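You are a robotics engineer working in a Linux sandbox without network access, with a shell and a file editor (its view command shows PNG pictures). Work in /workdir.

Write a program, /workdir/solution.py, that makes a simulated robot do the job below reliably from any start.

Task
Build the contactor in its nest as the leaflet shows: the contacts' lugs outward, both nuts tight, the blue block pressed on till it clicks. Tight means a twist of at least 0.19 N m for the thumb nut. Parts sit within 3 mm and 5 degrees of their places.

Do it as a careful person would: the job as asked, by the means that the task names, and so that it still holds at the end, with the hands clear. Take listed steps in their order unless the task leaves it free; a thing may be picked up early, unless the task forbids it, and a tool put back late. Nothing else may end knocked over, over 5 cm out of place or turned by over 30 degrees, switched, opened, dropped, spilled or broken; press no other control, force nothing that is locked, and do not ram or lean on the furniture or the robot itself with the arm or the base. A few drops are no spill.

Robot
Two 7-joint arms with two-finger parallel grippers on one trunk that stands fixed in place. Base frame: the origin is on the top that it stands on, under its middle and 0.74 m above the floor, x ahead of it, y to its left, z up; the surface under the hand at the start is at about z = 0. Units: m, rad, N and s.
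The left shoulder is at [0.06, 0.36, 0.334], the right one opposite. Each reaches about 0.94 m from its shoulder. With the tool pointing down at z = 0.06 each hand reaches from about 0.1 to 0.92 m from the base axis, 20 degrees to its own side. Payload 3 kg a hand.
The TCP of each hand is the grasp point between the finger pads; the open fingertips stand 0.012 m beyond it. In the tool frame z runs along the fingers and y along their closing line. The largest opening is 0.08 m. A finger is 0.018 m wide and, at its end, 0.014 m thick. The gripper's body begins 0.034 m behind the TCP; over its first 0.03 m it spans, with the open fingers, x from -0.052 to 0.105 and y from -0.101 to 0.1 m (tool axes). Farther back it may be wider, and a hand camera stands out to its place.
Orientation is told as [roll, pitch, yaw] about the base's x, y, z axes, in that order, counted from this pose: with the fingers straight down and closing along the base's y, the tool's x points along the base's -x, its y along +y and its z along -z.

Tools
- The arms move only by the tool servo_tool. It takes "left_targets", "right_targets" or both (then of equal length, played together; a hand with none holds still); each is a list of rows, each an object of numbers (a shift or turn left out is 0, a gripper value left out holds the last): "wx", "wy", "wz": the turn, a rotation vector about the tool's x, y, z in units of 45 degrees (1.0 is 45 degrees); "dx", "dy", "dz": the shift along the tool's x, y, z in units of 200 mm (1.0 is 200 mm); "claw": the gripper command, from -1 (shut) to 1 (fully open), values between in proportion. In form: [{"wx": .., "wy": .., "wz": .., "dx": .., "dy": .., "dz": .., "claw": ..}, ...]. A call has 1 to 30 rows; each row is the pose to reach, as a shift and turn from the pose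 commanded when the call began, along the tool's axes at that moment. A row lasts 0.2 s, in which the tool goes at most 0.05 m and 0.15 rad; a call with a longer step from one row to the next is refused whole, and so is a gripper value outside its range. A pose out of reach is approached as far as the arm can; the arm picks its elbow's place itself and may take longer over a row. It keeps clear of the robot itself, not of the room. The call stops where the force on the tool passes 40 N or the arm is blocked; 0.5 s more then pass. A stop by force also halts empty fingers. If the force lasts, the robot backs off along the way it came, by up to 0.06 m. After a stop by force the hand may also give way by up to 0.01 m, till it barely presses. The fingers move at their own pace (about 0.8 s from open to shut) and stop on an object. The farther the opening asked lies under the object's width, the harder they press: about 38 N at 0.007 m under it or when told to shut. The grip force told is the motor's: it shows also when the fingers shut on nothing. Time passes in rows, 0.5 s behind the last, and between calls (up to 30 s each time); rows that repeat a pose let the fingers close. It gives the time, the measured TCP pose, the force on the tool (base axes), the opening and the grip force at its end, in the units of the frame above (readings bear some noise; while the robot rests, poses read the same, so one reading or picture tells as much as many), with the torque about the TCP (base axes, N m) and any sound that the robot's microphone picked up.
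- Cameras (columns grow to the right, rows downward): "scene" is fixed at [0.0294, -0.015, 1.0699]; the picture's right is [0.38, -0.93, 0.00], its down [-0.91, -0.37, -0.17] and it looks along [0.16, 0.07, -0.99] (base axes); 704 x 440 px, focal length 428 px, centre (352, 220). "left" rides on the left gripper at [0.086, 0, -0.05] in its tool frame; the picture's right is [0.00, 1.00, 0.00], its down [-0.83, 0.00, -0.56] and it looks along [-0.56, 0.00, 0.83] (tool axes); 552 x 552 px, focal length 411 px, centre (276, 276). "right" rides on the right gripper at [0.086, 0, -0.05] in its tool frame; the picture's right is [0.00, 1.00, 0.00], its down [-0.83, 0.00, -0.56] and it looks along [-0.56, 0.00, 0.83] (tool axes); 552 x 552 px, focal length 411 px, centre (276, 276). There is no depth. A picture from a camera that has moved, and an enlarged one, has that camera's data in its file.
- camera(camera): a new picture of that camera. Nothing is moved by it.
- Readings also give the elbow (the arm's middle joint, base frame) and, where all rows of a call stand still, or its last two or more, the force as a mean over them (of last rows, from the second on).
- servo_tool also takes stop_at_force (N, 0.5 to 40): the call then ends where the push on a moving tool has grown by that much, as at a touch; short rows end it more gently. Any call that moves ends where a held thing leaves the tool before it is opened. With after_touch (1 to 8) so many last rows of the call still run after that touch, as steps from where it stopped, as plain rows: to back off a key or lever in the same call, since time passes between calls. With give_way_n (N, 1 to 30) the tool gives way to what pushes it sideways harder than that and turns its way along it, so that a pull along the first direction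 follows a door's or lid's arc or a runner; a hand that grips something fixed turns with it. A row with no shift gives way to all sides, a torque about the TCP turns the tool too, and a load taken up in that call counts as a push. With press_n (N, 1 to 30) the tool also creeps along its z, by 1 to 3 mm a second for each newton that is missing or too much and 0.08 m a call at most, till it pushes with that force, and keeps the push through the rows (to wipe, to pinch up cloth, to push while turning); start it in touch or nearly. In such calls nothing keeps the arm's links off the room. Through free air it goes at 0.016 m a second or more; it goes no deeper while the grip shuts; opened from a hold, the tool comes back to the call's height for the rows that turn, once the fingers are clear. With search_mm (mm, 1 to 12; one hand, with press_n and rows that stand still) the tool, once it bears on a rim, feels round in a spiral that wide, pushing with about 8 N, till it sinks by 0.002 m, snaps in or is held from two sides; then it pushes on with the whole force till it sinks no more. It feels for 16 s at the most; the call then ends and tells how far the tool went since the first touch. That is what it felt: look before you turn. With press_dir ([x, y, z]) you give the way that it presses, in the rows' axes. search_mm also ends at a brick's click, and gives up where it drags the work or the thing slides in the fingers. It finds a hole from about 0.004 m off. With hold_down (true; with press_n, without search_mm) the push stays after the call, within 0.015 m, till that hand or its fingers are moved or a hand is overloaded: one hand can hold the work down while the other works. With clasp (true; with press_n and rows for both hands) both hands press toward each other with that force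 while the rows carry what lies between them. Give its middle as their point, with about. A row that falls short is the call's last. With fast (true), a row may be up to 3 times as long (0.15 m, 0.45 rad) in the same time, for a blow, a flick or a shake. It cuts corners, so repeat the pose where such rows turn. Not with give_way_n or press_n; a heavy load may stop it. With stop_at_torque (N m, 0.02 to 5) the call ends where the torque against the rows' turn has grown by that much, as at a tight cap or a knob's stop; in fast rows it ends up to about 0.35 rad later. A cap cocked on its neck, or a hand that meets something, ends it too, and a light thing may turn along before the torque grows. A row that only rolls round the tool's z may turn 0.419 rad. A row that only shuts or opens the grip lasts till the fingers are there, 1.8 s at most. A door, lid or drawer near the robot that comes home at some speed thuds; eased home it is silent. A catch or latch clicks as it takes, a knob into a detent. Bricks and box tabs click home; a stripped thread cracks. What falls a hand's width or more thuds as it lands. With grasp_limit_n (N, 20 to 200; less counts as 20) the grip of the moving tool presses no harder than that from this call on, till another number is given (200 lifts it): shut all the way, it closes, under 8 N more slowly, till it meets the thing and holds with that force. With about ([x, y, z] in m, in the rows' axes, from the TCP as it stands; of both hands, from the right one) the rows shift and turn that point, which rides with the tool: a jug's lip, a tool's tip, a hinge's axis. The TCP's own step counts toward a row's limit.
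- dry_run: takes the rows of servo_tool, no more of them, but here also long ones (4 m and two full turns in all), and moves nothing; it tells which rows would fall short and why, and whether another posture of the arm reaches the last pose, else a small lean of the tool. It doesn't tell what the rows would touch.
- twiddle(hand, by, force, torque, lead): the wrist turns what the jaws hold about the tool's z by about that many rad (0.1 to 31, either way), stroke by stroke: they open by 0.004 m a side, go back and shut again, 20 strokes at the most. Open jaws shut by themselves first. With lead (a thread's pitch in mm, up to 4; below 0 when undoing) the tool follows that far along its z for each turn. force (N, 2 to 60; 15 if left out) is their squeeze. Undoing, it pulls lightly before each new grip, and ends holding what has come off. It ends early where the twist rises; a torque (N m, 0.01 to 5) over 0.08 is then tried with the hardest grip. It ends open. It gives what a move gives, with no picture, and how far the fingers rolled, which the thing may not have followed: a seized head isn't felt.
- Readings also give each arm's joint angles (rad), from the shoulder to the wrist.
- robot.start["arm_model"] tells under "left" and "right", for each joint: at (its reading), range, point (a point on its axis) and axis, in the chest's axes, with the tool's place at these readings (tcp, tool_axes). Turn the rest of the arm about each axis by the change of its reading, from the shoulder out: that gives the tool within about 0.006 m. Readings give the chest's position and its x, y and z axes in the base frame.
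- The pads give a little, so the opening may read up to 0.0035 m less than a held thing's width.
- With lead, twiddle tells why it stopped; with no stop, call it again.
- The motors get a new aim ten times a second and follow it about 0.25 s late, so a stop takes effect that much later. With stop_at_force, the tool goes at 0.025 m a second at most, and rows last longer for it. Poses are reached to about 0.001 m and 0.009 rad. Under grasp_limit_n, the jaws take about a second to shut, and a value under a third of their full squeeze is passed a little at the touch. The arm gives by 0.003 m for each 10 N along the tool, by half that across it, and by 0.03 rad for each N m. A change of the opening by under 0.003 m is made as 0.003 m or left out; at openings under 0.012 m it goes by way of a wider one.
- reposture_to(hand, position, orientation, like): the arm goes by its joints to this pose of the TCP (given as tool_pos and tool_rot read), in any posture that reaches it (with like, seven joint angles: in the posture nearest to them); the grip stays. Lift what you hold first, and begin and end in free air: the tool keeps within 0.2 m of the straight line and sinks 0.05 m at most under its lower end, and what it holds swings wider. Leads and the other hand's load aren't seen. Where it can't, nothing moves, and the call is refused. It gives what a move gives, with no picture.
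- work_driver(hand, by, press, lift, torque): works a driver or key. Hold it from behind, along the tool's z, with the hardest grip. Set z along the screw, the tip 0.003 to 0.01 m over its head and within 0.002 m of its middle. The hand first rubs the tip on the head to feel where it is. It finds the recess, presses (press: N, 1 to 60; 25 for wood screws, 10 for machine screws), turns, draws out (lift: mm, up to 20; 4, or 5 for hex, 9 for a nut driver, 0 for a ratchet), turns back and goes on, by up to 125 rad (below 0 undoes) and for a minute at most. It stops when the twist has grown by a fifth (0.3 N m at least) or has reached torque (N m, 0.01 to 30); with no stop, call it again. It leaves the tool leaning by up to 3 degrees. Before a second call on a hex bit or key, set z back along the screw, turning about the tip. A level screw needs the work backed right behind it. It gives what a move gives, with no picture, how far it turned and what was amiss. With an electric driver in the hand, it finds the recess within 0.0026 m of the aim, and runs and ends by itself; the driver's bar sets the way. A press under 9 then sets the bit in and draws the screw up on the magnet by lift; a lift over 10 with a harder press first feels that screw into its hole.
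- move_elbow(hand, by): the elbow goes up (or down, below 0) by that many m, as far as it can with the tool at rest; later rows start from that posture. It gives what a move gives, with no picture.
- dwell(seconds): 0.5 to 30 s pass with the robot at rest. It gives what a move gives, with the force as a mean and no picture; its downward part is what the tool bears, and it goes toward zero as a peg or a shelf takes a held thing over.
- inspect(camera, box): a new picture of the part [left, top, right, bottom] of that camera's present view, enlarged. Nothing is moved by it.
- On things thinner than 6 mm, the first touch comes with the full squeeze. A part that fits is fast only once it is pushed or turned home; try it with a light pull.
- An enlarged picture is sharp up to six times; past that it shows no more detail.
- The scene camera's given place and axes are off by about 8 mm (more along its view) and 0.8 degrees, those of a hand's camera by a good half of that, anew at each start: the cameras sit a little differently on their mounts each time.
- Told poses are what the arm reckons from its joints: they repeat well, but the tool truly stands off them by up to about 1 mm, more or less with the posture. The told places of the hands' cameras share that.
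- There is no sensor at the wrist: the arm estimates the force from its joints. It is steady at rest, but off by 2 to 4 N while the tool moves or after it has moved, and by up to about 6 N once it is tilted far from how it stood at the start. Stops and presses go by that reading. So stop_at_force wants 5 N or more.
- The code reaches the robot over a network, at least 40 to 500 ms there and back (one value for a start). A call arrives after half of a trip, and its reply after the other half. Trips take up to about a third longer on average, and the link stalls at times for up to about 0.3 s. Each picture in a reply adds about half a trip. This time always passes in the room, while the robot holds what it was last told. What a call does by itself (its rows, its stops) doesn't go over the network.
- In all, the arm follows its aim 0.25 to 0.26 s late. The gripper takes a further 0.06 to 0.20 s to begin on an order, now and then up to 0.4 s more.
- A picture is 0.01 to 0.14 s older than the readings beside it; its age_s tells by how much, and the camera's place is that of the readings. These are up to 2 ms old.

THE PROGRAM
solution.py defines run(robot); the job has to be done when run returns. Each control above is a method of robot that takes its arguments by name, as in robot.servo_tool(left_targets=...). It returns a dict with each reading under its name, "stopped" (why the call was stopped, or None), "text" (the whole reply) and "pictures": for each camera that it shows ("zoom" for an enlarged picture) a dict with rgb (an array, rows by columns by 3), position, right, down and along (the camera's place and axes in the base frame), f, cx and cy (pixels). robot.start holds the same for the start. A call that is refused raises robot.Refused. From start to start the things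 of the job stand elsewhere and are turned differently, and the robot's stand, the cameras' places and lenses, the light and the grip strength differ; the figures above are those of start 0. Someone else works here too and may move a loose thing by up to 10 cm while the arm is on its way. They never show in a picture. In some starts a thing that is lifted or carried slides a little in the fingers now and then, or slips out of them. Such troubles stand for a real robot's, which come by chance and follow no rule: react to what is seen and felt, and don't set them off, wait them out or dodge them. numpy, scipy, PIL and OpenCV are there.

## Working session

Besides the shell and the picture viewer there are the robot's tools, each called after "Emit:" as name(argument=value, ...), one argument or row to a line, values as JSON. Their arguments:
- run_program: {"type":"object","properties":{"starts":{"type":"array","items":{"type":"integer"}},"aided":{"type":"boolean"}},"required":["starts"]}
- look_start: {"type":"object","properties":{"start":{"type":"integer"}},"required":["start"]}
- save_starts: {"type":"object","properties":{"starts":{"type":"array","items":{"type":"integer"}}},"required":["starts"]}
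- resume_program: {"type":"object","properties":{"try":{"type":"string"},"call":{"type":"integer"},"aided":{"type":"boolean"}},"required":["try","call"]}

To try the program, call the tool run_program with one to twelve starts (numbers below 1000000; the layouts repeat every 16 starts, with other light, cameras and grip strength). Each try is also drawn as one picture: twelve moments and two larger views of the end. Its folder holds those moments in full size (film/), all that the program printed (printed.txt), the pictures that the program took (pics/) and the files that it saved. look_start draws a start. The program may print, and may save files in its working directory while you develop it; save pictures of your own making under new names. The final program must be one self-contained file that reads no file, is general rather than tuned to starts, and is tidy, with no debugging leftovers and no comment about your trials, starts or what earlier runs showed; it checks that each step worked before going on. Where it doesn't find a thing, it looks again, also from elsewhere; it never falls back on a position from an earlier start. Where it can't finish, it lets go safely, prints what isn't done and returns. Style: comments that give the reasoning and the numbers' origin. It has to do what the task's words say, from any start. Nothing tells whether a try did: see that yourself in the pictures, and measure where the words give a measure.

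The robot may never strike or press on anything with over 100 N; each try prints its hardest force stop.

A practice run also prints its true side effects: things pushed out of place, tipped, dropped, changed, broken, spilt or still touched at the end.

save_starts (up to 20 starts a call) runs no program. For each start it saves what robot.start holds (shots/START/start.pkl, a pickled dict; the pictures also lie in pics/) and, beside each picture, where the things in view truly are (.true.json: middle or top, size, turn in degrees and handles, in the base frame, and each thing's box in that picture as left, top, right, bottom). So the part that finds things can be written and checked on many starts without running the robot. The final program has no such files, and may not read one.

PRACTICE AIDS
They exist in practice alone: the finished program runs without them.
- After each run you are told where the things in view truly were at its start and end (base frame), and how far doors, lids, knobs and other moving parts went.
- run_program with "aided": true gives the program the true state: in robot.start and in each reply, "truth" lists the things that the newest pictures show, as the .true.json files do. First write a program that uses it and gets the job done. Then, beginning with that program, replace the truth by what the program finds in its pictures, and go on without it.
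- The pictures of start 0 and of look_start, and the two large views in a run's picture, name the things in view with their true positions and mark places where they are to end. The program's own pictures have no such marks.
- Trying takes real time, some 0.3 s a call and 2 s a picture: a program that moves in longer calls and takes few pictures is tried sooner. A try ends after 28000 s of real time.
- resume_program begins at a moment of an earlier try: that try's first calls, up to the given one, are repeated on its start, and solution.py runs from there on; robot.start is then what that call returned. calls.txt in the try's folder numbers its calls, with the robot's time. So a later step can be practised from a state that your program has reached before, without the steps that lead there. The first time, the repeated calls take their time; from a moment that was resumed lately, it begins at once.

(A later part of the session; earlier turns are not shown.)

Emit:
run_program(
  starts=[145,147,148,153,154,172,157,159,167],
)

```text
start 145: the program ran to its end; ended at 1585 s after 698 calls; force stops 0; side effects: none; picture: runs/061_start145/film.png
truly, at the start (base frame, m): magnet coil middle [0.228, 0.242, 0.014], turned 78.0 degrees; return spring middle [0.124, -0.029, 0.007], turned 38.0 degrees; contact carrier middle [0.31, 0.139, 0.02], turned -171.0 degrees; contact bridge middle [0.14, 0.133, 0.006], turned 23.0 degrees; contact bridge middle [0.398, -0.153, 0.006], turned 138.0 degrees; contact bridge middle [0.195, -0.06, 0.006], turned 13.0 degrees; terminal rail middle [0.271, 0.403, 0.011], turned 5.0 degrees; fixed contact middle [0.464, -0.279, 0.01], turned -138.0 degrees; fixed contact middle [0.288, -0.133, 0.01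], turned 110.0 degrees; fixed contact middle [0.084, -0.107, 0.01], turned -88.0 degrees; terminal rail middle [0.529, 0.275, 0.011], turned 15.0 degrees; fixed contact middle [0.327, -0.224, 0.01], turned -117.0 degrees; fixed contact middle [0.424, -0.095, 0.01], turned -18.0 degrees; fixed contact middle [0.208, -0.404, 0.01], turned -109.0 degrees; arc chute middle [0.417, 0.14, 0.02], turned 75.0 degrees; thumb nut middle [0.253, -0.196, 0.007], turned -112.0 degrees
truly, at the end (base frame, m): contact bridge middle [0.3, -0.029, 0.089], turned -90.0 degrees; terminal rail middle [0.33, 0.0, 0.077], turned 90.0 degrees; fixed contact middle [0.269, 0.03, 0.085], turned -90.0 degrees; fixed contact middle [0.331, 0.03, 0.086], turned 90.0 degrees; fixed contact middle [0.331, 0.0, 0.086], turned 90.0 degrees; terminal rail middle [0.27, 0.0, 0.077], turned -90.0 degrees; fixed contact middle [0.269, -0.029, 0.085], turned -91.0 degrees; fixed contact middle [0.269, 0.0, 0.085], turned -91.0 degrees; fixed contact middle [0.331, -0.03, 0.086], turned 90.0 degrees; arc chute middle [0.299, -0.001, 0.095], turned 90.0 degrees; thumb nut middle [0.3, -0.058, 0.115], turned 162.0 degrees; thumb nut middle [0.3, 0.058, 0.115], turned 135.0 degrees; auxiliary block middle [0.299, -0.001, 0.121], turned 90.0 degrees
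The contactor is built.

start 147: the program ran to its end; ended at 1291 s after 678 calls; force stops 0; side effects: none; picture: runs/061_start147/film.png
truly, at the start (base frame, m): magnet coil middle [0.516, 0.261, 0.014], turned 5.0 degrees; return spring middle [0.321, 0.117, 0.007], turned -125.0 degrees; contact carrier middle [0.121, -0.027, 0.02], turned 84.0 degrees; contact bridge middle [0.217, -0.407, 0.006], turned -79.0 degrees; contact bridge middle [0.273, -0.227, 0.006], turned 174.0 degrees; contact bridge middle [0.209, -0.256, 0.006], turned -62.0 degrees; terminal rail middle [0.288, 0.267, 0.011], turned -107.0 degrees; fixed contact middle [0.406, -0.108, 0.01], turned -145.0 degrees; fixed contact middle [0.319, -0.189, 0.01], turned 154.0 degrees; fixed contact middle [0.269, -0.351, 0.01], turned 67.0 degrees; terminal rail middle [0.418, 0.19, 0.011], turned -72.0 degrees; fixed contact middle [0.369, -0.369, 0.01], turned 33.0 degrees; fixed contact middle [0.399, -0.26, 0.01], turned -88.0 degrees; fixed contact middle [0.372, -0.196, 0.01], turned 178.0 degrees; arc chute middle [0.119, 0.132, 0.02], turned -180.0 degrees; thumb nut middle [0.426, -0.447, 0.007], turned 121.0 degrees
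truly, at the end (base frame, m): contact bridge middle [0.299, -0.079, 0.089], turned -90.0 degrees; terminal rail middle [0.33, -0.05, 0.077], turned -90.0 degrees; fixed contact middle [0.269, -0.019, 0.085], turned -90.0 degrees; fixed contact middle [0.331, -0.02, 0.086], turned 89.0 degrees; fixed contact middle [0.331, -0.08, 0.086], turned 90.0 degrees; terminal rail middle [0.27, -0.049, 0.077], turned -90.0 degrees; fixed contact middle [0.331, -0.049, 0.086], turned 90.0 degrees; fixed contact middle [0.269, -0.079, 0.085], turned -90.0 degrees; fixed contact middle [0.269, -0.05, 0.085], turned -90.0 degrees; arc chute middle [0.3, -0.049, 0.095], turned 90.0 degrees; thumb nut middle [0.3, 0.008, 0.115], turned 51.0 degrees; thumb nut middle [0.3, -0.108, 0.115], turned 104.0 degrees; auxiliary block middle [0.3, -0.049, 0.121], turned 89.0 degrees
The contactor is built.

start 148: the program ran to its end; ended at 1357 s after 750 calls; force stops 0; side effects: none; picture: runs/061_start148/film.png
truly, at the start (base frame, m): magnet coil middle [0.458, 0.103, 0.014], turned -66.0 degrees; return spring middle [0.426, 0.015, 0.007], turned -73.0 degrees; contact carrier middle [0.26, 0.304, 0.02], turned -75.0 degrees; contact bridge middle [0.224, -0.189, 0.006], turned 115.0 degrees; contact bridge middle [0.246, -0.261, 0.006], turned 107.0 degrees; contact bridge middle [0.404, -0.061, 0.006], turned -109.0 degrees; terminal rail middle [0.055, 0.173, 0.011], turned -83.0 degrees; fixed contact middle [0.191, -0.314, 0.01], turned -128.0 degrees; fixed contact middle [0.474, -0.121, 0.01], turned -88.0 degrees; fixed contact middle [0.31, -0.106, 0.01], turned 130.0 degrees; terminal rail middle [0.216, 0.421, 0.011], turned -31.0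 degrees; fixed contact middle [0.145, -0.084, 0.01], turned -143.0 degrees; fixed contact middle [0.132, 0.039, 0.01], turned 147.0 degrees; fixed contact middle [0.472, -0.057, 0.01], turned 45.0 degrees; arc chute middle [0.391, 0.371, 0.02], turned -156.0 degrees; thumb nut middle [0.086, -0.197, 0.007], turned -88.0 degrees
truly, at the end (base frame, m): contact carrier middle [0.3, 0.101, 0.074], turned -90.0 degrees; contact bridge middle [0.3, 0.101, 0.089], turned 90.0 degrees; contact bridge middle [0.3, 0.131, 0.089], turned 90.0 degrees; contact bridge middle [0.3, 0.071, 0.089], turned -90.0 degrees; terminal rail middle [0.27, 0.1, 0.077], turned -90.0 degrees; fixed contact middle [0.27, 0.13, 0.086], turned -90.0 degrees; fixed contact middle [0.269, 0.1, 0.086], turned -90.0 degrees; fixed contact middle [0.33, 0.071, 0.085], turned 90.0 degrees; terminal rail middle [0.329, 0.101, 0.077], turned -90.0 degrees; fixed contact middle [0.269, 0.07, 0.086], turned -90.0 degrees; fixed contact middle [0.331, 0.101, 0.085], turned 90.0 degrees; fixed contact middle [0.331, 0.131, 0.085], turned 90.0 degrees; arc chute middle [0.299, 0.101, 0.095], turned -90.0 degrees; thumb nut middle [0.3, 0.158, 0.115], turned -153.0 degrees; thumb nut middle [0.3, 0.042, 0.115], turned 136.0 degrees; auxiliary block middle [0.299, 0.101, 0.121], turned -90.0 degrees
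The contactor is built.

start 153: the program ran to its end; ended at 1270 s after 652 calls; force stops 0; side effects: none; picture: runs/061_start153/film.png
truly, at the start (base frame, m): magnet coil middle [0.457, -0.114, 0.014], turned -99.0 degrees; return spring middle [0.362, -0.184, 0.007], turned 97.0 degrees; contact carrier middle [0.259, 0.202, 0.02], turned -38.0 degrees; contact bridge middle [0.34, 0.06, 0.006], turned -120.0 degrees; contact bridge middle [0.305, -0.23, 0.006], turned -115.0 degrees; contact bridge middle [0.211, -0.243, 0.006], turned 21.0 degrees; fixed contact middle [0.19, -0.439, 0.01], turned 163.0 degrees; terminal rail middle [0.335, 0.329, 0.011], turned 19.0 degrees; fixed contact middle [0.356, -0.297, 0.01], turned -168.0 degrees; fixed contact middle [0.173, -0.113, 0.01], turned 16.0 degrees; fixed contact middle [0.416, 0.001, 0.01], turned -81.0 degrees; arc chute middle [0.421, 0.186, 0.02], turned -13.0 degrees; thumb nut middle [0.13, -0.144, 0.007], turned 175.0 degrees; thumb nut middle [0.248, -0.322, 0.007], turned 82.0 degrees; auxiliary block middle [0.348, -0.427, 0.013], turned -165.0 degrees; leaflet middle [0.615, -0.083, 0.133], turned -90.0 degrees
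truly, at the end (base frame, m): magnet coil middle [0.3, -0.05, 0.026], turned 180.0 degrees; return spring middle [0.3, -0.049, 0.047], turned 67.0 degrees; contact bridge middle [0.3, -0.049, 0.089], turned -90.0 degrees; contact bridge middle [0.301, -0.079, 0.089], turned -90.0 degrees; contact bridge middle [0.301, -0.019, 0.089], turned 90.0 degrees; terminal rail middle [0.27, -0.05, 0.077], turned 90.0 degrees; fixed contact middle [0.331, -0.049, 0.085], turned 90.0 degrees; fixed contact middle [0.331, -0.079, 0.085], turned 90.0 degrees; fixed contact middle [0.331, -0.019, 0.085], turned 90.0 degrees; terminal rail middle [0.33, -0.049, 0.077], turned 90.0 degrees; fixed contact middle [0.269, -0.08, 0.086], turned -90.0 degrees; fixed contact middle [0.269, -0.02, 0.086], turned -90.0 degrees; fixed contact middle [0.27, -0.05, 0.086], turned -90.0 degrees; arc chute middle [0.301, -0.05, 0.095], turned -90.0 degrees; thumb nut middle [0.3, 0.008, 0.115], turned 95.0 degrees; thumb nut middle [0.3, -0.108, 0.115], turned 8.0 degrees
Setback: no clear way to the rail
The contactor is built.

start 154: the program ran to its end; ended at 1472 s after 913 calls; force stops 0; side effects: none; picture: runs/061_start154/film.png
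truly, at the start (base frame, m): magnet coil middle [0.418, 0.032, 0.014], turned -177.0 degrees; return spring middle [0.28, 0.155, 0.007], turned 118.0 degrees; contact carrier middle [0.277, 0.074, 0.02], turned -168.0 degrees; contact bridge middle [0.439, -0.238, 0.006], turned 51.0 degrees; contact bridge middle [0.429, -0.122, 0.006], turned 136.0 degrees; contact bridge middle [0.279, -0.232, 0.006], turned -65.0 degrees; terminal rail middle [0.227, 0.29, 0.011], turned -63.0 degrees; fixed contact middle [0.128, -0.19, 0.01], turned 134.0 degrees; fixed contact middle [0.212, -0.176, 0.01], turned 23.0 degrees; fixed contact middle [0.397, -0.409, 0.01], turned -54.0 degrees; terminal rail middle [0.432, 0.158, 0.011], turned -75.0 degrees; fixed contact middle [0.337, -0.235, 0.01], turned -27.0 degrees; fixed contact middle [0.445, -0.022, 0.01], turned -91.0 degrees; fixed contact middle [0.376, -0.158, 0.01], turned 171.0 degrees; arc chute middle [0.144, 0.16, 0.02], turned 166.0 degrees; thumb nut middle [0.302, -0.379, 0.007], turned 162.0 degrees
truly, at the end (base frame, m): terminal rail middle [0.27, -0.049, 0.077], turned -90.0 degrees; fixed contact middle [0.268, -0.079, 0.086], turned -91.0 degrees; fixed contact middle [0.331, -0.079, 0.085], turned 90.0 degrees; fixed contact middle [0.331, -0.02, 0.085], turned 90.0 degrees; terminal rail middle [0.33, -0.05, 0.077], turned -90.0 degrees; fixed contact middle [0.269, -0.049, 0.086], turned -91.0 degrees; fixed contact middle [0.269, -0.019, 0.086], turned -91.0 degrees; fixed contact middle [0.331, -0.049, 0.085], turned 89.0 degrees; arc chute middle [0.3, -0.05, 0.095], turned 90.0 degrees; thumb nut middle [0.3, -0.108, 0.115], turned 101.0 degrees; thumb nut middle [0.3, 0.008, 0.115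], turned -113.0 degrees; auxiliary block middle [0.3, -0.05, 0.121], turned 90.0 degrees
Setback: the left arm stopped on its way: stopped in row 4 (left hand): the held thing left the tool; the commanded pose is now the measured one
Setback: the left arm stopped on its way: stopped in row 8 (left hand): the held thing left the tool; the commanded pose is now the measured one
Setback: the left arm stopped on its way: stopped in row 9 (left hand): the held thing left the tool; the commanded pose is now the measured one
Setback: the right arm stopped on its way: stopped in row 5 (right hand): the held thing left the tool; the commanded pose is now the measured one
Setback: the left arm stopped on its way: stopped in row 5 (left hand): the held thing left the tool; the commanded pose is now the measured one
Setback: no nut can be taken from where it lies
The contactor is built.

start 172: the program ran to its end; ended at 1421 s after 787 calls; force stops 0; side effects: none; picture: runs/061_start172/film.png
truly, at the start (base frame, m): magnet coil middle [0.227, 0.343, 0.014], turned -10.0 degrees; return spring middle [0.387, 0.367, 0.007], turned 37.0 degrees; contact carrier middle [0.26, 0.523, 0.02], turned -18.0 degrees; contact bridge middle [0.213, 0.064, 0.006], turned 38.0 degrees; contact bridge middle [0.374, 0.295, 0.006], turned -130.0 degrees; contact bridge middle [0.01, -0.087, 0.006], turned 167.0 degrees; terminal rail middle [0.282, 0.376, 0.011], turned -89.0 degrees; fixed contact middle [0.46, 0.02, 0.01], turned -51.0 degrees; fixed contact middle [0.177, 0.175, 0.01], turned -124.0 degrees; fixed contact middle [0.318, -0.104, 0.01], turned 69.0 degrees; terminal rail middle [0.382, 0.508, 0.011], turned 120.0 degrees; fixed contact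 middle [0.354, -0.16, 0.01], turned -83.0 degrees; fixed contact middle [0.138, -0.114, 0.01], turned -101.0 degrees; fixed contact middle [0.414, -0.077, 0.01], turned 153.0 degrees; arc chute middle [0.461, 0.278, 0.02], turned 92.0 degrees; thumb nut middle [0.116, -0.009, 0.007], turned -88.0 degrees
truly, at the end (base frame, m): terminal rail middle [0.27, 0.15, 0.077], turned -91.0 degrees; fixed contact middle [0.269, 0.121, 0.086], turned -90.0 degrees; fixed contact middle [0.27, 0.18, 0.086], turned -90.0 degrees; fixed contact middle [0.332, 0.12, 0.085], turned 90.0 degrees; terminal rail middle [0.33, 0.15, 0.077], turned 90.0 degrees; fixed contact middle [0.27, 0.15, 0.086], turned -91.0 degrees; fixed contact middle [0.332, 0.181, 0.085], turned 90.0 degrees; fixed contact middle [0.332, 0.151, 0.085], turned 90.0 degrees; arc chute middle [0.3, 0.151, 0.095], turned 90.0 degrees; thumb nut middle [0.3, 0.092, 0.115], turned -154.0 degrees; thumb nut middle [0.301, 0.208, 0.115], turned -147.0 degrees; auxiliary block middle [0.3, 0.151, 0.121], turned -91.0 degrees
Setback: no clear way with the bridge
The contactor is built.

start 157: the program ran to its end; ended at 1376 s after 727 calls; force stops 0; side effects: none; picture: runs/061_start157/film.png
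truly, at the start (base frame, m): magnet coil middle [0.253, 0.105, 0.014], turned 87.0 degrees; return spring middle [0.358, -0.195, 0.007], turned -79.0 degrees; contact carrier middle [0.097, 0.189, 0.02], turned 87.0 degrees; contact bridge middle [0.289, -0.269, 0.006], turned 112.0 degrees; contact bridge middle [0.113, -0.151, 0.006], turned -147.0 degrees; contact bridge middle [0.45, -0.435, 0.006], turned 23.0 degrees; terminal rail middle [0.435, 0.297, 0.011], turned -36.0 degrees; fixed contact middle [0.111, -0.051, 0.01], turned -71.0 degrees; fixed contact middle [0.128, 0.038, 0.01], turned 18.0 degrees; fixed contact middle [0.42, -0.14, 0.01], turned -36.0 degrees; terminal rail middle [0.205, -0.013, 0.011], turned -87.0 degrees; fixed contact middle [0.421, 0.007, 0.01], turned -106.0 degrees; fixed contact middle [0.16, -0.246, 0.01], turned 93.0 degrees; fixed contact middle [0.235, -0.433, 0.01], turned 18.0 degrees; arc chute middle [0.352, 0.151, 0.02], turned -58.0 degrees; thumb nut middle [0.22, -0.18, 0.007], turned -162.0 degrees
truly, at the end (base frame, m): terminal rail middle [0.27, -0.049, 0.077], turned -90.0 degrees; fixed contact middle [0.269, -0.079, 0.086], turned -91.0 degrees; fixed contact middle [0.331, -0.079, 0.085], turned 91.0 degrees; fixed contact middle [0.331, -0.049, 0.085], turned 91.0 degrees; terminal rail middle [0.33, -0.05, 0.077], turned -90.0 degrees; fixed contact middle [0.269, -0.049, 0.086], turned -90.0 degrees; fixed contact middle [0.331, -0.019, 0.085], turned 90.0 degrees; fixed contact middle [0.269, -0.019, 0.086], turned -90.0 degrees; arc chute middle [0.3, -0.05, 0.095], turned -91.0 degrees; thumb nut middle [0.3, -0.108, 0.115], turned 146.0 degrees; thumb nut middle [0.3, 0.008, 0.115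], turned 144.0 degrees; auxiliary block middle [0.3, -0.05, 0.121], turned 89.0 degrees
Setback: the left arm stopped on its way: stopped in row 14 (left hand): the held thing left the tool; the commanded pose is now the measured one
The contactor is built.

start 159: the program ran to its end; ended at 1461 s after 694 calls; force stops 0; side effects: none; picture: runs/061_start159/film.png
truly, at the start (base frame, m): magnet coil middle [0.359, 0.232, 0.014], turned 73.0 degrees; return spring middle [0.506, 0.366, 0.007], turned -43.0 degrees; contact carrier middle [0.288, 0.372, 0.02], turned 83.0 degrees; contact bridge middle [0.391, 0.01, 0.006], turned -124.0 degrees; contact bridge middle [0.37, -0.076, 0.006], turned -172.0 degrees; contact bridge middle [0.114, 0.047, 0.006], turned 44.0 degrees; terminal rail middle [0.275, 0.529, 0.011], turned 146.0 degrees; fixed contact middle [0.273, -0.306, 0.01], turned 25.0 degrees; fixed contact middle [0.447, -0.078, 0.01], turned -99.0 degrees; fixed contact middle [0.201, 0.078, 0.01], turned -113.0 degrees; terminal rail middle [0.166, 0.243, 0.011], turned -74.0 degrees; fixed contact middle [0.503, -0.257, 0.01], turned -95.0 degrees; fixed contact middle [0.182, -0.149, 0.01], turned 104.0 degrees; fixed contact middle [0.438, -0.23, 0.01], turned 73.0 degrees; arc chute middle [0.45, 0.207, 0.02], turned -70.0 degrees; thumb nut middle [0.253, -0.233, 0.007], turned 53.0 degrees
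truly, at the end (base frame, m): contact bridge middle [0.301, 0.13, 0.089], turned -90.0 degrees; terminal rail middle [0.331, 0.1, 0.077], turned 90.0 degrees; fixed contact middle [0.332, 0.13, 0.086], turned 90.0 degrees; fixed contact middle [0.27, 0.13, 0.085], turned -90.0 degrees; fixed contact middle [0.27, 0.101, 0.085], turned -91.0 degrees; terminal rail middle [0.271, 0.101, 0.077], turned -90.0 degrees; fixed contact middle [0.27, 0.071, 0.085], turned -90.0 degrees; fixed contact middle [0.332, 0.1, 0.086], turned 90.0 degrees; fixed contact middle [0.332, 0.07, 0.086], turned 89.0 degrees; arc chute middle [0.3, 0.1, 0.095], turned -90.0 degrees; thumb nut middle [0.301, 0.158, 0.115], turned -2.0 degrees; thumb nut middle [0.3, 0.042, 0.115], turned 68.0 degrees; auxiliary block middle [0.3, 0.1, 0.121], turned 90.0 degrees
The contactor is built.

start 167: the program ran to its end; ended at 1396 s after 747 calls; force stops 0; side effects: none; picture: runs/061_start167/film.png
truly, at the start (base frame, m): magnet coil middle [0.29, 0.213, 0.014], turned 29.0 degrees; return spring middle [0.144, 0.272, 0.007], turned 133.0 degrees; contact carrier middle [0.138, 0.17, 0.02], turned 20.0 degrees; contact bridge middle [0.191, -0.173, 0.006], turned 18.0 degrees; contact bridge middle [0.459, -0.131, 0.006], turned -51.0 degrees; contact bridge middle [0.444, 0.089, 0.006], turned 93.0 degrees; terminal rail middle [0.262, 0.373, 0.011], turned -90.0 degrees; fixed contact middle [0.201, -0.01, 0.01], turned -168.0 degrees; fixed contact middle [0.507, -0.352, 0.01], turned -89.0 degrees; fixed contact middle [0.445, 0.017, 0.01], turned -165.0 degrees; terminal rail middle [0.416, 0.394, 0.011], turned -160.0 degrees; fixed contact middle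 [0.387, -0.165, 0.01], turned 0.0 degrees; fixed contact middle [0.384, 0.069, 0.01], turned 1.0 degrees; fixed contact middle [0.15, 0.097, 0.01], turned 130.0 degrees; arc chute middle [0.439, 0.185, 0.02], turned -78.0 degrees; thumb nut middle [0.213, -0.102, 0.007], turned -96.0 degrees
truly, at the end (base frame, m): contact carrier middle [0.3, 0.05, 0.074], turned 89.0 degrees; contact bridge middle [0.3, 0.021, 0.089], turned 89.0 degrees; contact bridge middle [0.301, 0.05, 0.089], turned -91.0 degrees; contact bridge middle [0.301, 0.08, 0.089], turned 89.0 degrees; terminal rail middle [0.27, 0.05, 0.077], turned -90.0 degrees; fixed contact middle [0.269, 0.08, 0.086], turned -90.0 degrees; fixed contact middle [0.269, 0.05, 0.086], turned -90.0 degrees; fixed contact middle [0.331, 0.02, 0.085], turned 90.0 degrees; terminal rail middle [0.33, 0.05, 0.077], turned -90.0 degrees; fixed contact middle [0.331, 0.05, 0.085], turned 89.0 degrees; fixed contact middle [0.269, 0.02, 0.086], turned -91.0 degrees; fixed contact middle [0.331, 0.08, 0.085], turned 88.0 degrees; arc chute middle [0.3, 0.05, 0.095], turned -91.0 degrees; thumb nut middle [0.3, -0.008, 0.115], turned -146.0 degrees; thumb nut middle [0.3, 0.108, 0.115], turned -5.0 degrees; auxiliary block middle [0.3, 0.05, 0.121], turned 88.0 degrees
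The contactor is built.
```

View /workdir/runs/061_start153/film.png

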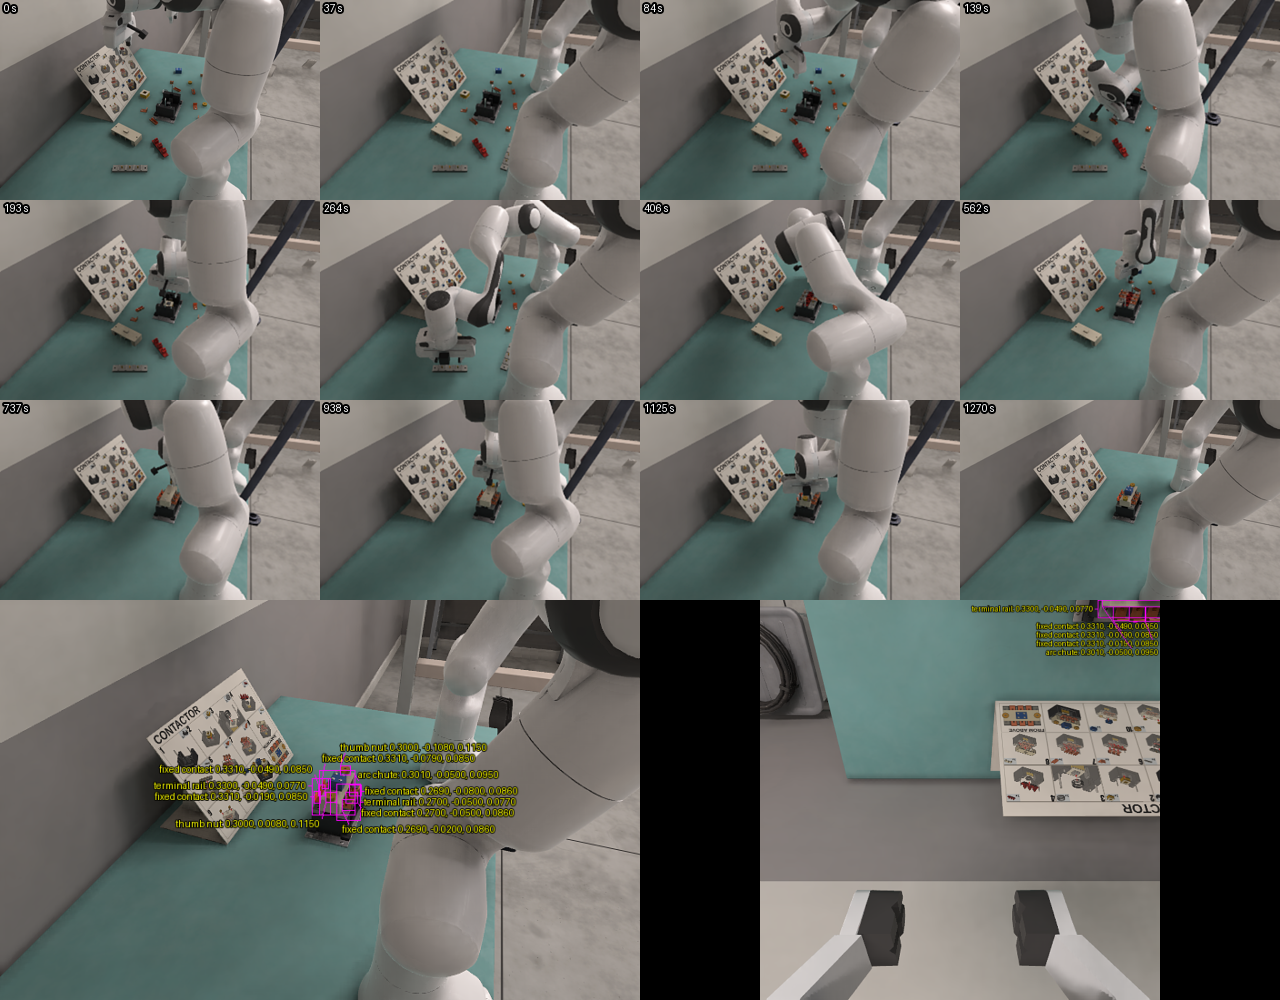

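View /workdir/runs/061_start154/film.png

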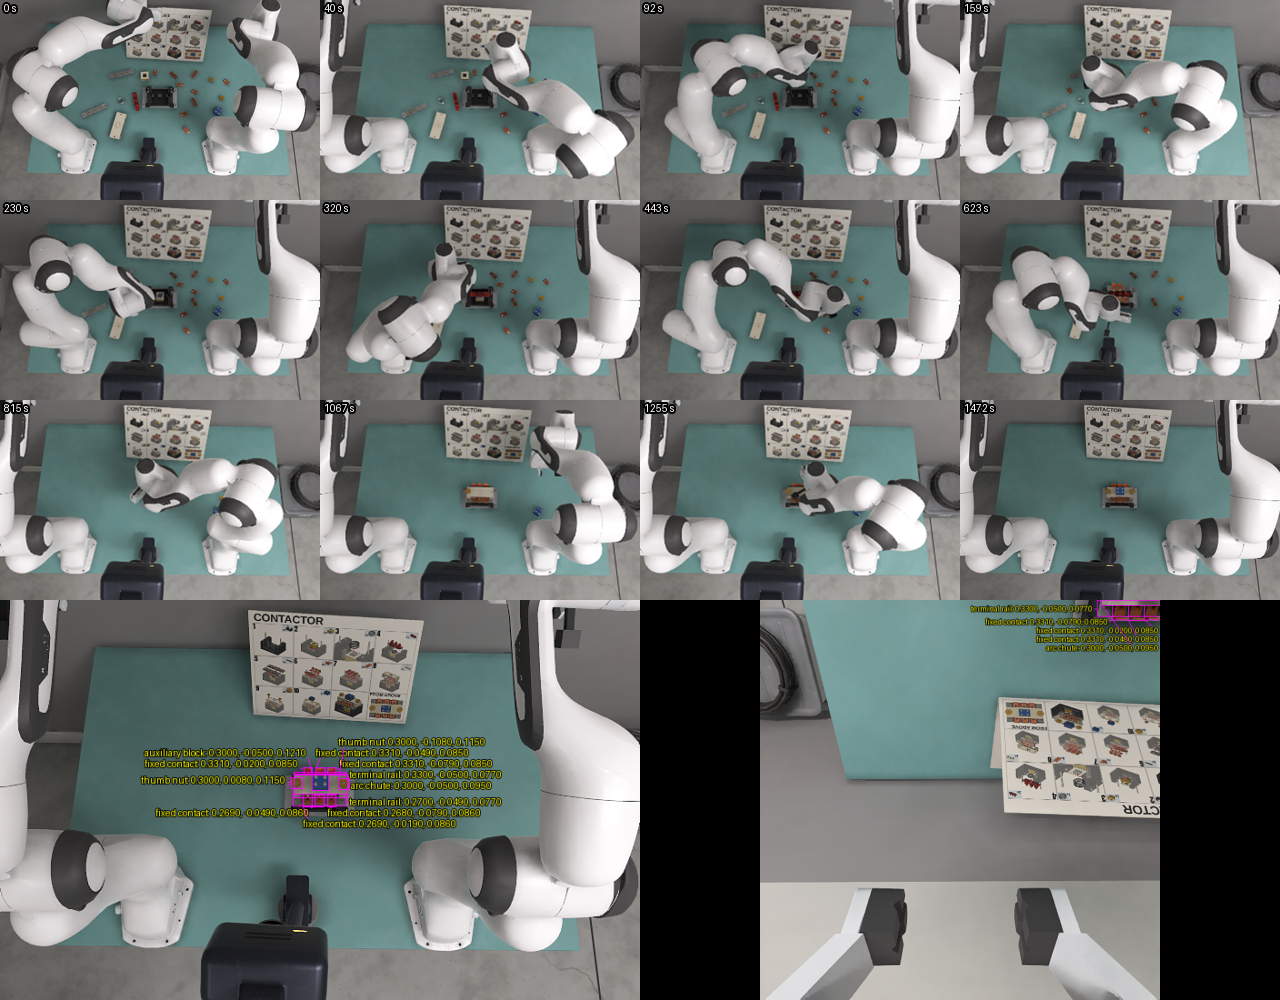

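Emit:
run_program(
  starts=[144,146,165,150,152,171,158,74,77],
)

```text
start 144: the program ran to its end; ended at 1285 s after 713 calls; force stops 0; side effects: none; picture: runs/062_start144/film.png
truly, at the start (base frame, m): magnet coil middle [0.3, 0.317, 0.014], turned -12.0 degrees; return spring middle [0.442, 0.133, 0.007], turned -48.0 degrees; contact carrier middle [0.239, 0.444, 0.02], turned 132.0 degrees; contact bridge middle [0.369, -0.081, 0.006], turned 96.0 degrees; contact bridge middle [0.366, -0.15, 0.006], turned -35.0 degrees; contact bridge middle [0.251, -0.18, 0.006], turned 157.0 degrees; terminal rail middle [0.078, 0.163, 0.011], turned 91.0 degrees; fixed contact middle [0.12, 0.059, 0.01], turned 20.0 degrees; fixed contact middle [0.181, -0.248, 0.01], turned 59.0 degrees; fixed contact middle [0.154, -0.035, 0.01], turned -130.0 degrees; terminal rail middle [0.382, 0.448, 0.011], turned 160.0 degrees; fixed contact middle [0.396, 0.031, 0.01], turned 64.0 degrees; fixed contact middle [0.301, 0.011, 0.01], turned 18.0 degrees; fixed contact middle [0.335, -0.288, 0.01], turned 68.0 degrees; arc chute middle [0.412, 0.276, 0.02], turned 110.0 degrees; thumb nut middle [0.097, -0.078, 0.007], turned -80.0 degrees
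truly, at the end (base frame, m): contact bridge middle [0.3, 0.121, 0.089], turned 90.0 degrees; contact bridge middle [0.3, 0.151, 0.089], turned -90.0 degrees; terminal rail middle [0.27, 0.15, 0.077], turned 90.0 degrees; fixed contact middle [0.268, 0.12, 0.086], turned -91.0 degrees; fixed contact middle [0.331, 0.181, 0.085], turned 90.0 degrees; fixed contact middle [0.269, 0.15, 0.086], turned -90.0 degrees; terminal rail middle [0.33, 0.15, 0.077], turned 90.0 degrees; fixed contact middle [0.268, 0.18, 0.086], turned -90.0 degrees; fixed contact middle [0.331, 0.121, 0.085], turned 90.0 degrees; fixed contact middle [0.331, 0.151, 0.085], turned 90.0 degrees; arc chute middle [0.3, 0.15, 0.095], turned 90.0 degrees; thumb nut middle [0.301, 0.208, 0.115], turned -151.0 degrees; thumb nut middle [0.3, 0.092, 0.115], turned 84.0 degrees; auxiliary block middle [0.3, 0.15, 0.121], turned -90.0 degrees
The contactor is built.

start 146: the program ran to its end; ended at 1340 s after 679 calls; force stops 0; side effects: none; picture: runs/062_start146/film.png
truly, at the start (base frame, m): magnet coil middle [0.417, 0.327, 0.014], turned -18.0 degrees; return spring middle [0.394, 0.081, 0.007], turned -88.0 degrees; contact carrier middle [0.108, 0.214, 0.02], turned 100.0 degrees; contact bridge middle [0.447, -0.237, 0.006], turned 48.0 degrees; contact bridge middle [0.343, -0.218, 0.006], turned 97.0 degrees; contact bridge middle [0.188, -0.266, 0.006], turned 83.0 degrees; terminal rail middle [0.227, 0.334, 0.011], turned 110.0 degrees; fixed contact middle [0.178, 0.109, 0.01], turned -171.0 degrees; fixed contact middle [0.136, 0.015, 0.01], turned -167.0 degrees; fixed contact middle [0.407, -0.122, 0.01], turned -145.0 degrees; terminal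 rail middle [0.251, 0.204, 0.011], turned 166.0 degrees; fixed contact middle [0.255, -0.377, 0.01], turned 102.0 degrees; fixed contact middle [0.184, -0.207, 0.01], turned -129.0 degrees; fixed contact middle [0.405, -0.068, 0.01], turned 75.0 degrees; arc chute middle [0.39, 0.199, 0.02], turned 60.0 degrees; thumb nut middle [0.523, -0.242, 0.007], turned -80.0 degrees
truly, at the end (base frame, m): contact carrier middle [0.3, 0.051, 0.074], turned 90.0 degrees; contact bridge middle [0.3, 0.051, 0.089], turned 90.0 degrees; contact bridge middle [0.3, 0.021, 0.089], turned 90.0 degrees; contact bridge middle [0.3, 0.081, 0.089], turned 90.0 degrees; terminal rail middle [0.27, 0.05, 0.077], turned 90.0 degrees; fixed contact middle [0.269, 0.05, 0.086], turned -90.0 degrees; fixed contact middle [0.33, 0.08, 0.085], turned 89.0 degrees; fixed contact middle [0.269, 0.08, 0.086], turned -90.0 degrees; terminal rail middle [0.329, 0.05, 0.077], turned 90.0 degrees; fixed contact middle [0.33, 0.02, 0.085], turned 90.0 degrees; fixed contact middle [0.269, 0.02, 0.086], turned -90.0 degrees; fixed contact middle [0.33, 0.05, 0.085], turned 90.0 degrees; arc chute middle [0.3, 0.05, 0.095], turned 90.0 degrees; thumb nut middle [0.3, 0.108, 0.115], turned -156.0 degrees; thumb nut middle [0.3, -0.008, 0.115], turned 163.0 degrees; auxiliary block middle [0.3, 0.05, 0.121], turned -90.0 degrees
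Setback: the right arm stopped on its way: stopped in row 4 (right hand): the held thing left the tool; the commanded pose is now the measured one
Setback: the right arm stopped on its way: stopped in row 4 (right hand): the held thing left the tool; the commanded pose is now the measured one
The contactor is built.

start 165: the program ran to its end; ended at 1803 s after 917 calls; force stops 0; side effects: none; picture: runs/062_start165/film.png
truly, at the start (base frame, m): return spring middle [0.106, -0.236, 0.007], turned -95.0 degrees; contact carrier middle [0.11, 0.067, 0.02], turned -51.0 degrees; contact bridge middle [0.228, -0.349, 0.006], turned -150.0 degrees; contact bridge middle [0.3, -0.472, 0.006], turned 73.0 degrees; contact bridge middle [0.403, -0.252, 0.006], turned -21.0 degrees; terminal rail middle [0.173, -0.035, 0.011], turned 153.0 degrees; fixed contact middle [0.396, -0.467, 0.01], turned -98.0 degrees; fixed contact middle [0.42, -0.531, 0.01], turned -161.0 degrees; fixed contact middle [0.353, -0.135, 0.01], turned -39.0 degrees; terminal rail middle [0.29, 0.11, 0.011], turned 82.0 degrees; fixed contact middle [0.161, -0.159, 0.01], turned -177.0 degrees; fixed contact middle [0.372, -0.59, 0.01], turned -96.0 degrees; fixed contact middle [0.243, -0.66, 0.01], turned 42.0 degrees; arc chute middle [0.353, -0.072, 0.02], turned -180.0 degrees; thumb nut middle [0.23, -0.509, 0.007], turned 107.0 degrees; thumb nut middle [0.408, -0.322, 0.007], turned -86.0 degrees
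truly, at the end (base frame, m): magnet coil middle [0.25, -0.2, 0.026], turned 0.0 degrees; contact bridge middle [0.25, -0.17, 0.089], turned 89.0 degrees; contact bridge middle [0.249, -0.23, 0.089], turned 89.0 degrees; contact bridge middle [0.25, -0.2, 0.089], turned 89.0 degrees; terminal rail middle [0.22, -0.2, 0.077], turned 90.0 degrees; fixed contact middle [0.281, -0.2, 0.085], turned 90.0 degrees; fixed contact middle [0.281, -0.23, 0.085], turned 90.0 degrees; fixed contact middle [0.219, -0.17, 0.086], turned -91.0 degrees; terminal rail middle [0.28, -0.2, 0.077], turned 90.0 degrees; fixed contact middle [0.281, -0.171, 0.085], turned 90.0 degrees; fixed contact middle [0.219, -0.201, 0.086], turned -90.0 degrees; fixed contact middle [0.219, -0.231, 0.086], turned -90.0 degrees; arc chute middle [0.25, -0.201, 0.095], turned -90.0 degrees; thumb nut middle [0.25, -0.258, 0.115], turned 79.0 degrees; thumb nut middle [0.25, -0.142, 0.115], turned -160.0 degrees; auxiliary block middle [0.251, -0.201, 0.121], turned -90.0 degrees
Setback: the right arm stopped on its way: stopped in row 4 (right hand): the arm was blocked (arm near the robot's body); the commanded pose is now the measured one
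The contactor is built.

start 150: the program ran to its end; ended at 1412 s after 696 calls; force stops 0; side effects: none; picture: runs/062_start150/film.png
truly, at the start (base frame, m): magnet coil middle [0.027, 0.215, 0.014], turned -93.0 degrees; return spring middle [0.446, 0.031, 0.007], turned -146.0 degrees; contact carrier middle [0.186, 0.1, 0.02], turned 85.0 degrees; contact bridge middle [0.47, -0.196, 0.006], turned 12.0 degrees; contact bridge middle [0.456, -0.063, 0.006], turned -68.0 degrees; contact bridge middle [0.238, -0.321, 0.006], turned 19.0 degrees; terminal rail middle [0.422, 0.122, 0.011], turned 8.0 degrees; fixed contact middle [0.352, -0.267, 0.01], turned -164.0 degrees; fixed contact middle [0.206, 0.003, 0.01], turned 58.0 degrees; fixed contact middle [0.211, -0.141, 0.01], turned -133.0 degrees; terminal rail middle [0.43, 0.352, 0.011], turned -93.0 degrees; fixed contact middle [0.304, -0.343, 0.01], turned 4.0 degrees; fixed contact middle [0.414, -0.32, 0.01], turned -173.0 degrees; arc chute middle [0.404, 0.211, 0.02], turned -161.0 degrees; thumb nut middle [0.471, -0.343, 0.007], turned 4.0 degrees; thumb nut middle [0.363, -0.357, 0.007], turned -30.0 degrees
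truly, at the end (base frame, m): contact carrier middle [0.3, 0.0, 0.074], turned 90.0 degrees; contact bridge middle [0.3, -0.03, 0.089], turned -90.0 degrees; contact bridge middle [0.299, 0.03, 0.089], turned -90.0 degrees; contact bridge middle [0.3, 0.001, 0.089], turned 89.0 degrees; terminal rail middle [0.27, 0.0, 0.077], turned 90.0 degrees; fixed contact middle [0.27, 0.0, 0.086], turned -90.0 degrees; fixed contact middle [0.27, 0.03, 0.086], turned -90.0 degrees; fixed contact middle [0.27, -0.03, 0.086], turned -91.0 degrees; terminal rail middle [0.33, 0.0, 0.077], turned -90.0 degrees; fixed contact middle [0.331, 0.03, 0.085], turned 90.0 degrees; fixed contact middle [0.331, 0.0, 0.085], turned 90.0 degrees; fixed contact middle [0.331, -0.029, 0.085], turned 90.0 degrees; arc chute middle [0.3, 0.0, 0.095], turned -90.0 degrees; thumb nut middle [0.3, 0.058, 0.115], turned -61.0 degrees; thumb nut middle [0.3, -0.058, 0.115], turned -97.0 degrees; auxiliary block middle [0.301, 0.0, 0.121], turned 89.0 degrees
Setback: the left arm stopped on its way: stopped in row 27 (right hand): the arm was blocked; the commanded pose is now the measured one
Setback: the left arm stopped on its way: stopped in row 4 (left hand): the arm was blocked (forearm on the other arm); the commanded pose is now the measured one
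Setback: the left arm stopped on its way: stopped in row 3 (left hand): the arm was blocked (arm near the other arm); the commanded pose is now the measured one
Setback: the left arm stopped on its way: stopped in row 4 (left hand): the arm was blocked (arm near the other arm); the commanded pose is now the measured one
The contactor is built.

start 152: the program ran to its end; ended at 1467 s after 779 calls; force stops 0; side effects: none; picture: runs/062_start152/film.png
truly, at the start (base frame, m): magnet coil middle [0.24, 0.226, 0.014], turned 10.0 degrees; return spring middle [0.206, -0.013, 0.007], turned -52.0 degrees; contact carrier middle [0.181, 0.353, 0.02], turned 121.0 degrees; contact bridge middle [0.147, -0.234, 0.006], turned 26.0 degrees; contact bridge middle [0.074, -0.091, 0.006], turned -77.0 degrees; contact bridge middle [0.442, 0.017, 0.006], turned 85.0 degrees; terminal rail middle [0.382, 0.329, 0.011], turned 171.0 degrees; fixed contact middle [0.438, 0.1, 0.01], turned -179.0 degrees; fixed contact middle [0.198, -0.098, 0.01], turned -150.0 degrees; fixed contact middle [0.194, 0.149, 0.01], turned 19.0 degrees; terminal rail middle [0.442, 0.454, 0.011], turned 69.0 degrees; fixed contact middle [0.418, -0.105, 0.01], turned 13.0 degrees; fixed contact middle [0.493, -0.179, 0.01], turned -48.0 degrees; fixed contact middle [0.31, -0.126, 0.01], turned 110.0 degrees; arc chute middle [0.403, 0.228, 0.02], turned 156.0 degrees; thumb nut middle [0.385, -0.358, 0.007], turned -79.0 degrees
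truly, at the end (base frame, m): terminal rail middle [0.27, 0.05, 0.077], turned 90.0 degrees; fixed contact middle [0.331, 0.02, 0.085], turned 89.0 degrees; fixed contact middle [0.269, 0.049, 0.086], turned -90.0 degrees; fixed contact middle [0.331, 0.049, 0.085], turned 89.0 degrees; terminal rail middle [0.33, 0.05, 0.077], turned 90.0 degrees; fixed contact middle [0.269, 0.019, 0.086], turned -90.0 degrees; fixed contact middle [0.269, 0.079, 0.086], turned -90.0 degrees; fixed contact middle [0.331, 0.08, 0.085], turned 89.0 degrees; arc chute middle [0.301, 0.05, 0.095], turned 90.0 degrees; thumb nut middle [0.3, 0.108, 0.115], turned -149.0 degrees; thumb nut middle [0.3, -0.008, 0.115], turned 179.0 degrees; auxiliary block middle [0.301, 0.05, 0.121], turned 90.0 degrees
Setback: no clear way to the carrier
Setback: the left arm stopped on its way: stopped in row 6 (left hand): the held thing left the tool; the commanded pose is now the measured one
The contactor is built.

start 171: the program ran to its end; ended at 1357 s after 708 calls; force stops 0; side effects: none; picture: runs/062_start171/film.png
truly, at the start (base frame, m): magnet coil middle [0.476, 0.292, 0.014], turned 36.0 degrees; return spring middle [0.397, -0.068, 0.007], turned -177.0 degrees; contact carrier middle [0.391, 0.334, 0.02], turned 71.0 degrees; contact bridge middle [0.213, -0.179, 0.006], turned -129.0 degrees; contact bridge middle [0.207, -0.283, 0.006], turned 57.0 degrees; contact bridge middle [0.298, -0.263, 0.006], turned -151.0 degrees; terminal rail middle [0.267, 0.204, 0.011], turned 67.0 degrees; fixed contact middle [0.399, -0.379, 0.01], turned 137.0 degrees; fixed contact middle [0.438, -0.278, 0.01], turned 97.0 degrees; fixed contact middle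 [0.113, 0.035, 0.01], turned -104.0 degrees; terminal rail middle [0.076, 0.225, 0.011], turned 6.0 degrees; fixed contact middle [0.125, -0.042, 0.01], turned 26.0 degrees; fixed contact middle [0.274, -0.192, 0.01], turned -162.0 degrees; fixed contact middle [0.17, -0.031, 0.01], turned -176.0 degrees; arc chute middle [0.39, 0.109, 0.02], turned -123.0 degrees; thumb nut middle [0.256, -0.448, 0.007], turned 113.0 degrees
truly, at the end (base frame, m): contact bridge middle [0.25, 0.0, 0.089], turned -90.0 degrees; contact bridge middle [0.25, -0.03, 0.089], turned 90.0 degrees; contact bridge middle [0.249, 0.03, 0.089], turned -90.0 degrees; terminal rail middle [0.28, 0.001, 0.077], turned 90.0 degrees; fixed contact middle [0.281, 0.001, 0.086], turned 90.0 degrees; fixed contact middle [0.281, 0.03, 0.086], turned 89.0 degrees; fixed contact middle [0.219, 0.03, 0.085], turned -90.0 degrees; terminal rail middle [0.22, 0.0, 0.077], turned 90.0 degrees; fixed contact middle [0.219, 0.0, 0.085], turned -91.0 degrees; fixed contact middle [0.281, -0.029, 0.086], turned 90.0 degrees; fixed contact middle [0.218, -0.03, 0.085], turned -90.0 degrees; arc chute middle [0.25, 0.0, 0.095], turned -90.0 degrees; thumb nut middle [0.25, 0.058, 0.115], turned 31.0 degrees; thumb nut middle [0.25, -0.058, 0.115], turned 6.0 degrees; auxiliary block middle [0.249, 0.0, 0.121], turned 90.0 degrees
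The contactor is built.

start 158: the program ran to its end; ended at 1377 s after 728 calls; force stops 0; side effects: none; picture: runs/062_start158/film.png
truly, at the start (base frame, m): magnet coil middle [0.117, 0.179, 0.014], turned 12.0 degrees; return spring middle [0.192, 0.367, 0.007], turned 1.0 degrees; contact carrier middle [0.273, 0.288, 0.02], turned 66.0 degrees; contact bridge middle [0.116, 0.012, 0.006], turned -19.0 degrees; contact bridge middle [0.2, 0.211, 0.006], turned 30.0 degrees; contact bridge middle [0.385, -0.058, 0.006], turned 20.0 degrees; terminal rail middle [0.276, 0.483, 0.011], turned 34.0 degrees; fixed contact middle [0.315, -0.12, 0.01], turned -117.0 degrees; fixed contact middle [0.404, 0.137, 0.01], turned 59.0 degrees; fixed contact middle [0.271, -0.258, 0.01], turned 0.0 degrees; terminal rail middle [0.326, 0.375, 0.011], turned 4.0 degrees; fixed contact middle [0.368, 0.251, 0.01], turned -82.0 degrees; fixed contact middle [0.385, -0.133, 0.01], turned 40.0 degrees; fixed contact middle [0.356, -0.281, 0.01], turned 66.0 degrees; arc chute middle [0.45, 0.263, 0.02], turned -95.0 degrees; thumb nut middle [0.37, -0.223, 0.007], turned -166.0 degrees
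truly, at the end (base frame, m): contact carrier middle [0.3, 0.1, 0.074], turned 90.0 degrees; contact bridge middle [0.3, 0.07, 0.089], turned 90.0 degrees; contact bridge middle [0.3, 0.1, 0.089], turned 90.0 degrees; contact bridge middle [0.3, 0.129, 0.089], turned 90.0 degrees; terminal rail middle [0.329, 0.1, 0.077], turned 90.0 degrees; fixed contact middle [0.269, 0.07, 0.085], turned -90.0 degrees; fixed contact middle [0.33, 0.099, 0.086], turned 90.0 degrees; fixed contact middle [0.269, 0.13, 0.085], turned -89.0 degrees; terminal rail middle [0.27, 0.1, 0.077], turned 90.0 degrees; fixed contact middle [0.269, 0.1, 0.085], turned -90.0 degrees; fixed contact middle [0.33, 0.069, 0.086], turned 89.0 degrees; fixed contact middle [0.33, 0.129, 0.086], turned 90.0 degrees; arc chute middle [0.3, 0.1, 0.095], turned -90.0 degrees; thumb nut middle [0.3, 0.042, 0.115], turned 122.0 degrees; thumb nut middle [0.3, 0.158, 0.115], turned 174.0 degrees; auxiliary block middle [0.299, 0.1, 0.121], turned -90.0 degrees
The contactor is built.

start 74: the program ran to its end; ended at 1602 s after 779 calls; force stops 0; side effects: none; picture: runs/062_start74/film.png
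truly, at the start (base frame, m): magnet coil middle [0.418, 0.032, 0.014], turned -177.0 degrees; return spring middle [0.28, 0.155, 0.007], turned 118.0 degrees; contact carrier middle [0.277, 0.074, 0.02], turned -168.0 degrees; contact bridge middle [0.439, -0.238, 0.006], turned 51.0 degrees; contact bridge middle [0.429, -0.122, 0.006], turned 136.0 degrees; contact bridge middle [0.279, -0.232, 0.006], turned -65.0 degrees; terminal rail middle [0.227, 0.29, 0.011], turned -63.0 degrees; fixed contact middle [0.128, -0.19, 0.01], turned 134.0 degrees; fixed contact middle [0.212, -0.176, 0.01], turned 23.0 degrees; fixed contact middle [0.397, -0.409, 0.01], turned -54.0 degrees; terminal rail middle [0.432, 0.158, 0.011], turned -75.0 degrees; fixed contact middle [0.337, -0.235, 0.01], turned -27.0 degrees; fixed contact middle [0.445, -0.022, 0.01], turned -91.0 degrees; fixed contact middle [0.376, -0.158, 0.01], turned 171.0 degrees; arc chute middle [0.144, 0.16, 0.02], turned 166.0 degrees; thumb nut middle [0.302, -0.379, 0.007], turned 162.0 degrees
truly, at the end (base frame, m): contact bridge middle [0.3, -0.08, 0.089], turned 88.0 degrees; contact bridge middle [0.3, -0.02, 0.089], turned 89.0 degrees; contact bridge middle [0.3, -0.05, 0.089], turned -91.0 degrees; terminal rail middle [0.33, -0.05, 0.077], turned -90.0 degrees; fixed contact middle [0.331, -0.049, 0.086], turned 90.0 degrees; fixed contact middle [0.331, -0.079, 0.086], turned 89.0 degrees; fixed contact middle [0.331, -0.02, 0.086], turned 89.0 degrees; terminal rail middle [0.27, -0.05, 0.077], turned -90.0 degrees; fixed contact middle [0.269, -0.049, 0.085], turned -91.0 degrees; fixed contact middle [0.27, -0.02, 0.085], turned -91.0 degrees; fixed contact middle [0.27, -0.08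, 0.085], turned -91.0 degrees; arc chute middle [0.299, -0.049, 0.095], turned 90.0 degrees; thumb nut middle [0.3, -0.108, 0.115], turned 96.0 degrees; thumb nut middle [0.3, 0.008, 0.115], turned -127.0 degrees; auxiliary block middle [0.299, -0.049, 0.121], turned 89.0 degrees
The contactor is built.

start 77: the program ran to its end; ended at 1407 s after 754 calls; force stops 0; side effects: none; picture: runs/062_start77/film.png
truly, at the start (base frame, m): magnet coil middle [0.253, 0.105, 0.014], turned 87.0 degrees; return spring middle [0.358, -0.195, 0.007], turned -79.0 degrees; contact carrier middle [0.097, 0.189, 0.02], turned 87.0 degrees; contact bridge middle [0.289, -0.269, 0.006], turned 112.0 degrees; contact bridge middle [0.113, -0.151, 0.006], turned -147.0 degrees; contact bridge middle [0.45, -0.435, 0.006], turned 23.0 degrees; fixed contact middle [0.111, -0.051, 0.01], turned -71.0 degrees; fixed contact middle [0.128, 0.038, 0.01], turned 18.0 degrees; fixed contact middle [0.42, -0.14, 0.01], turned -36.0 degrees; terminal rail middle [0.205, -0.013, 0.011], turned -87.0 degrees; fixed contact middle [0.421, 0.007, 0.01], turned -106.0 degrees; fixed contact middle [0.16, -0.246, 0.01], turned 93.0 degrees; fixed contact middle [0.235, -0.433, 0.01], turned 18.0 degrees; arc chute middle [0.352, 0.151, 0.02], turned -58.0 degrees; thumb nut middle [0.22, -0.18, 0.007], turned -162.0 degrees; thumb nut middle [0.394, -0.287, 0.007], turned -148.0 degrees
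truly, at the end (base frame, m): return spring middle [0.301, -0.05, 0.047], turned -69.0 degrees; contact carrier middle [0.299, -0.049, 0.074], turned 90.0 degrees; contact bridge middle [0.299, -0.08, 0.089], turned 90.0 degrees; contact bridge middle [0.299, -0.049, 0.089], turned -90.0 degrees; contact bridge middle [0.299, -0.02, 0.089], turned 90.0 degrees; terminal rail middle [0.269, -0.049, 0.077], turned -90.0 degrees; fixed contact middle [0.268, -0.079, 0.086], turned -91.0 degrees; fixed contact middle [0.33, -0.079, 0.085], turned 91.0 degrees; fixed contact middle [0.331, -0.049, 0.085], turned 91.0 degrees; terminal rail middle [0.33, -0.049, 0.077], turned 90.0 degrees; fixed contact middle [0.268, -0.049, 0.086], turned -91.0 degrees; fixed contact middle [0.268, -0.019, 0.086], turned -90.0 degrees; fixed contact middle [0.331, -0.019, 0.085], turned 90.0 degrees; arc chute middle [0.3, -0.049, 0.095], turned -90.0 degrees; thumb nut middle [0.3, -0.108, 0.115], turned 150.0 degrees; thumb nut middle [0.3, 0.008, 0.115], turned 147.0 degrees
Setback: the right arm stopped on its way: stopped in row 4 (right hand): the held thing left the tool; the commanded pose is now the measured one
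Setback: the right arm stopped on its way: stopped in row 4 (right hand): the held thing left the tool; the commanded pose is now the measured one
The contactor is built.
```

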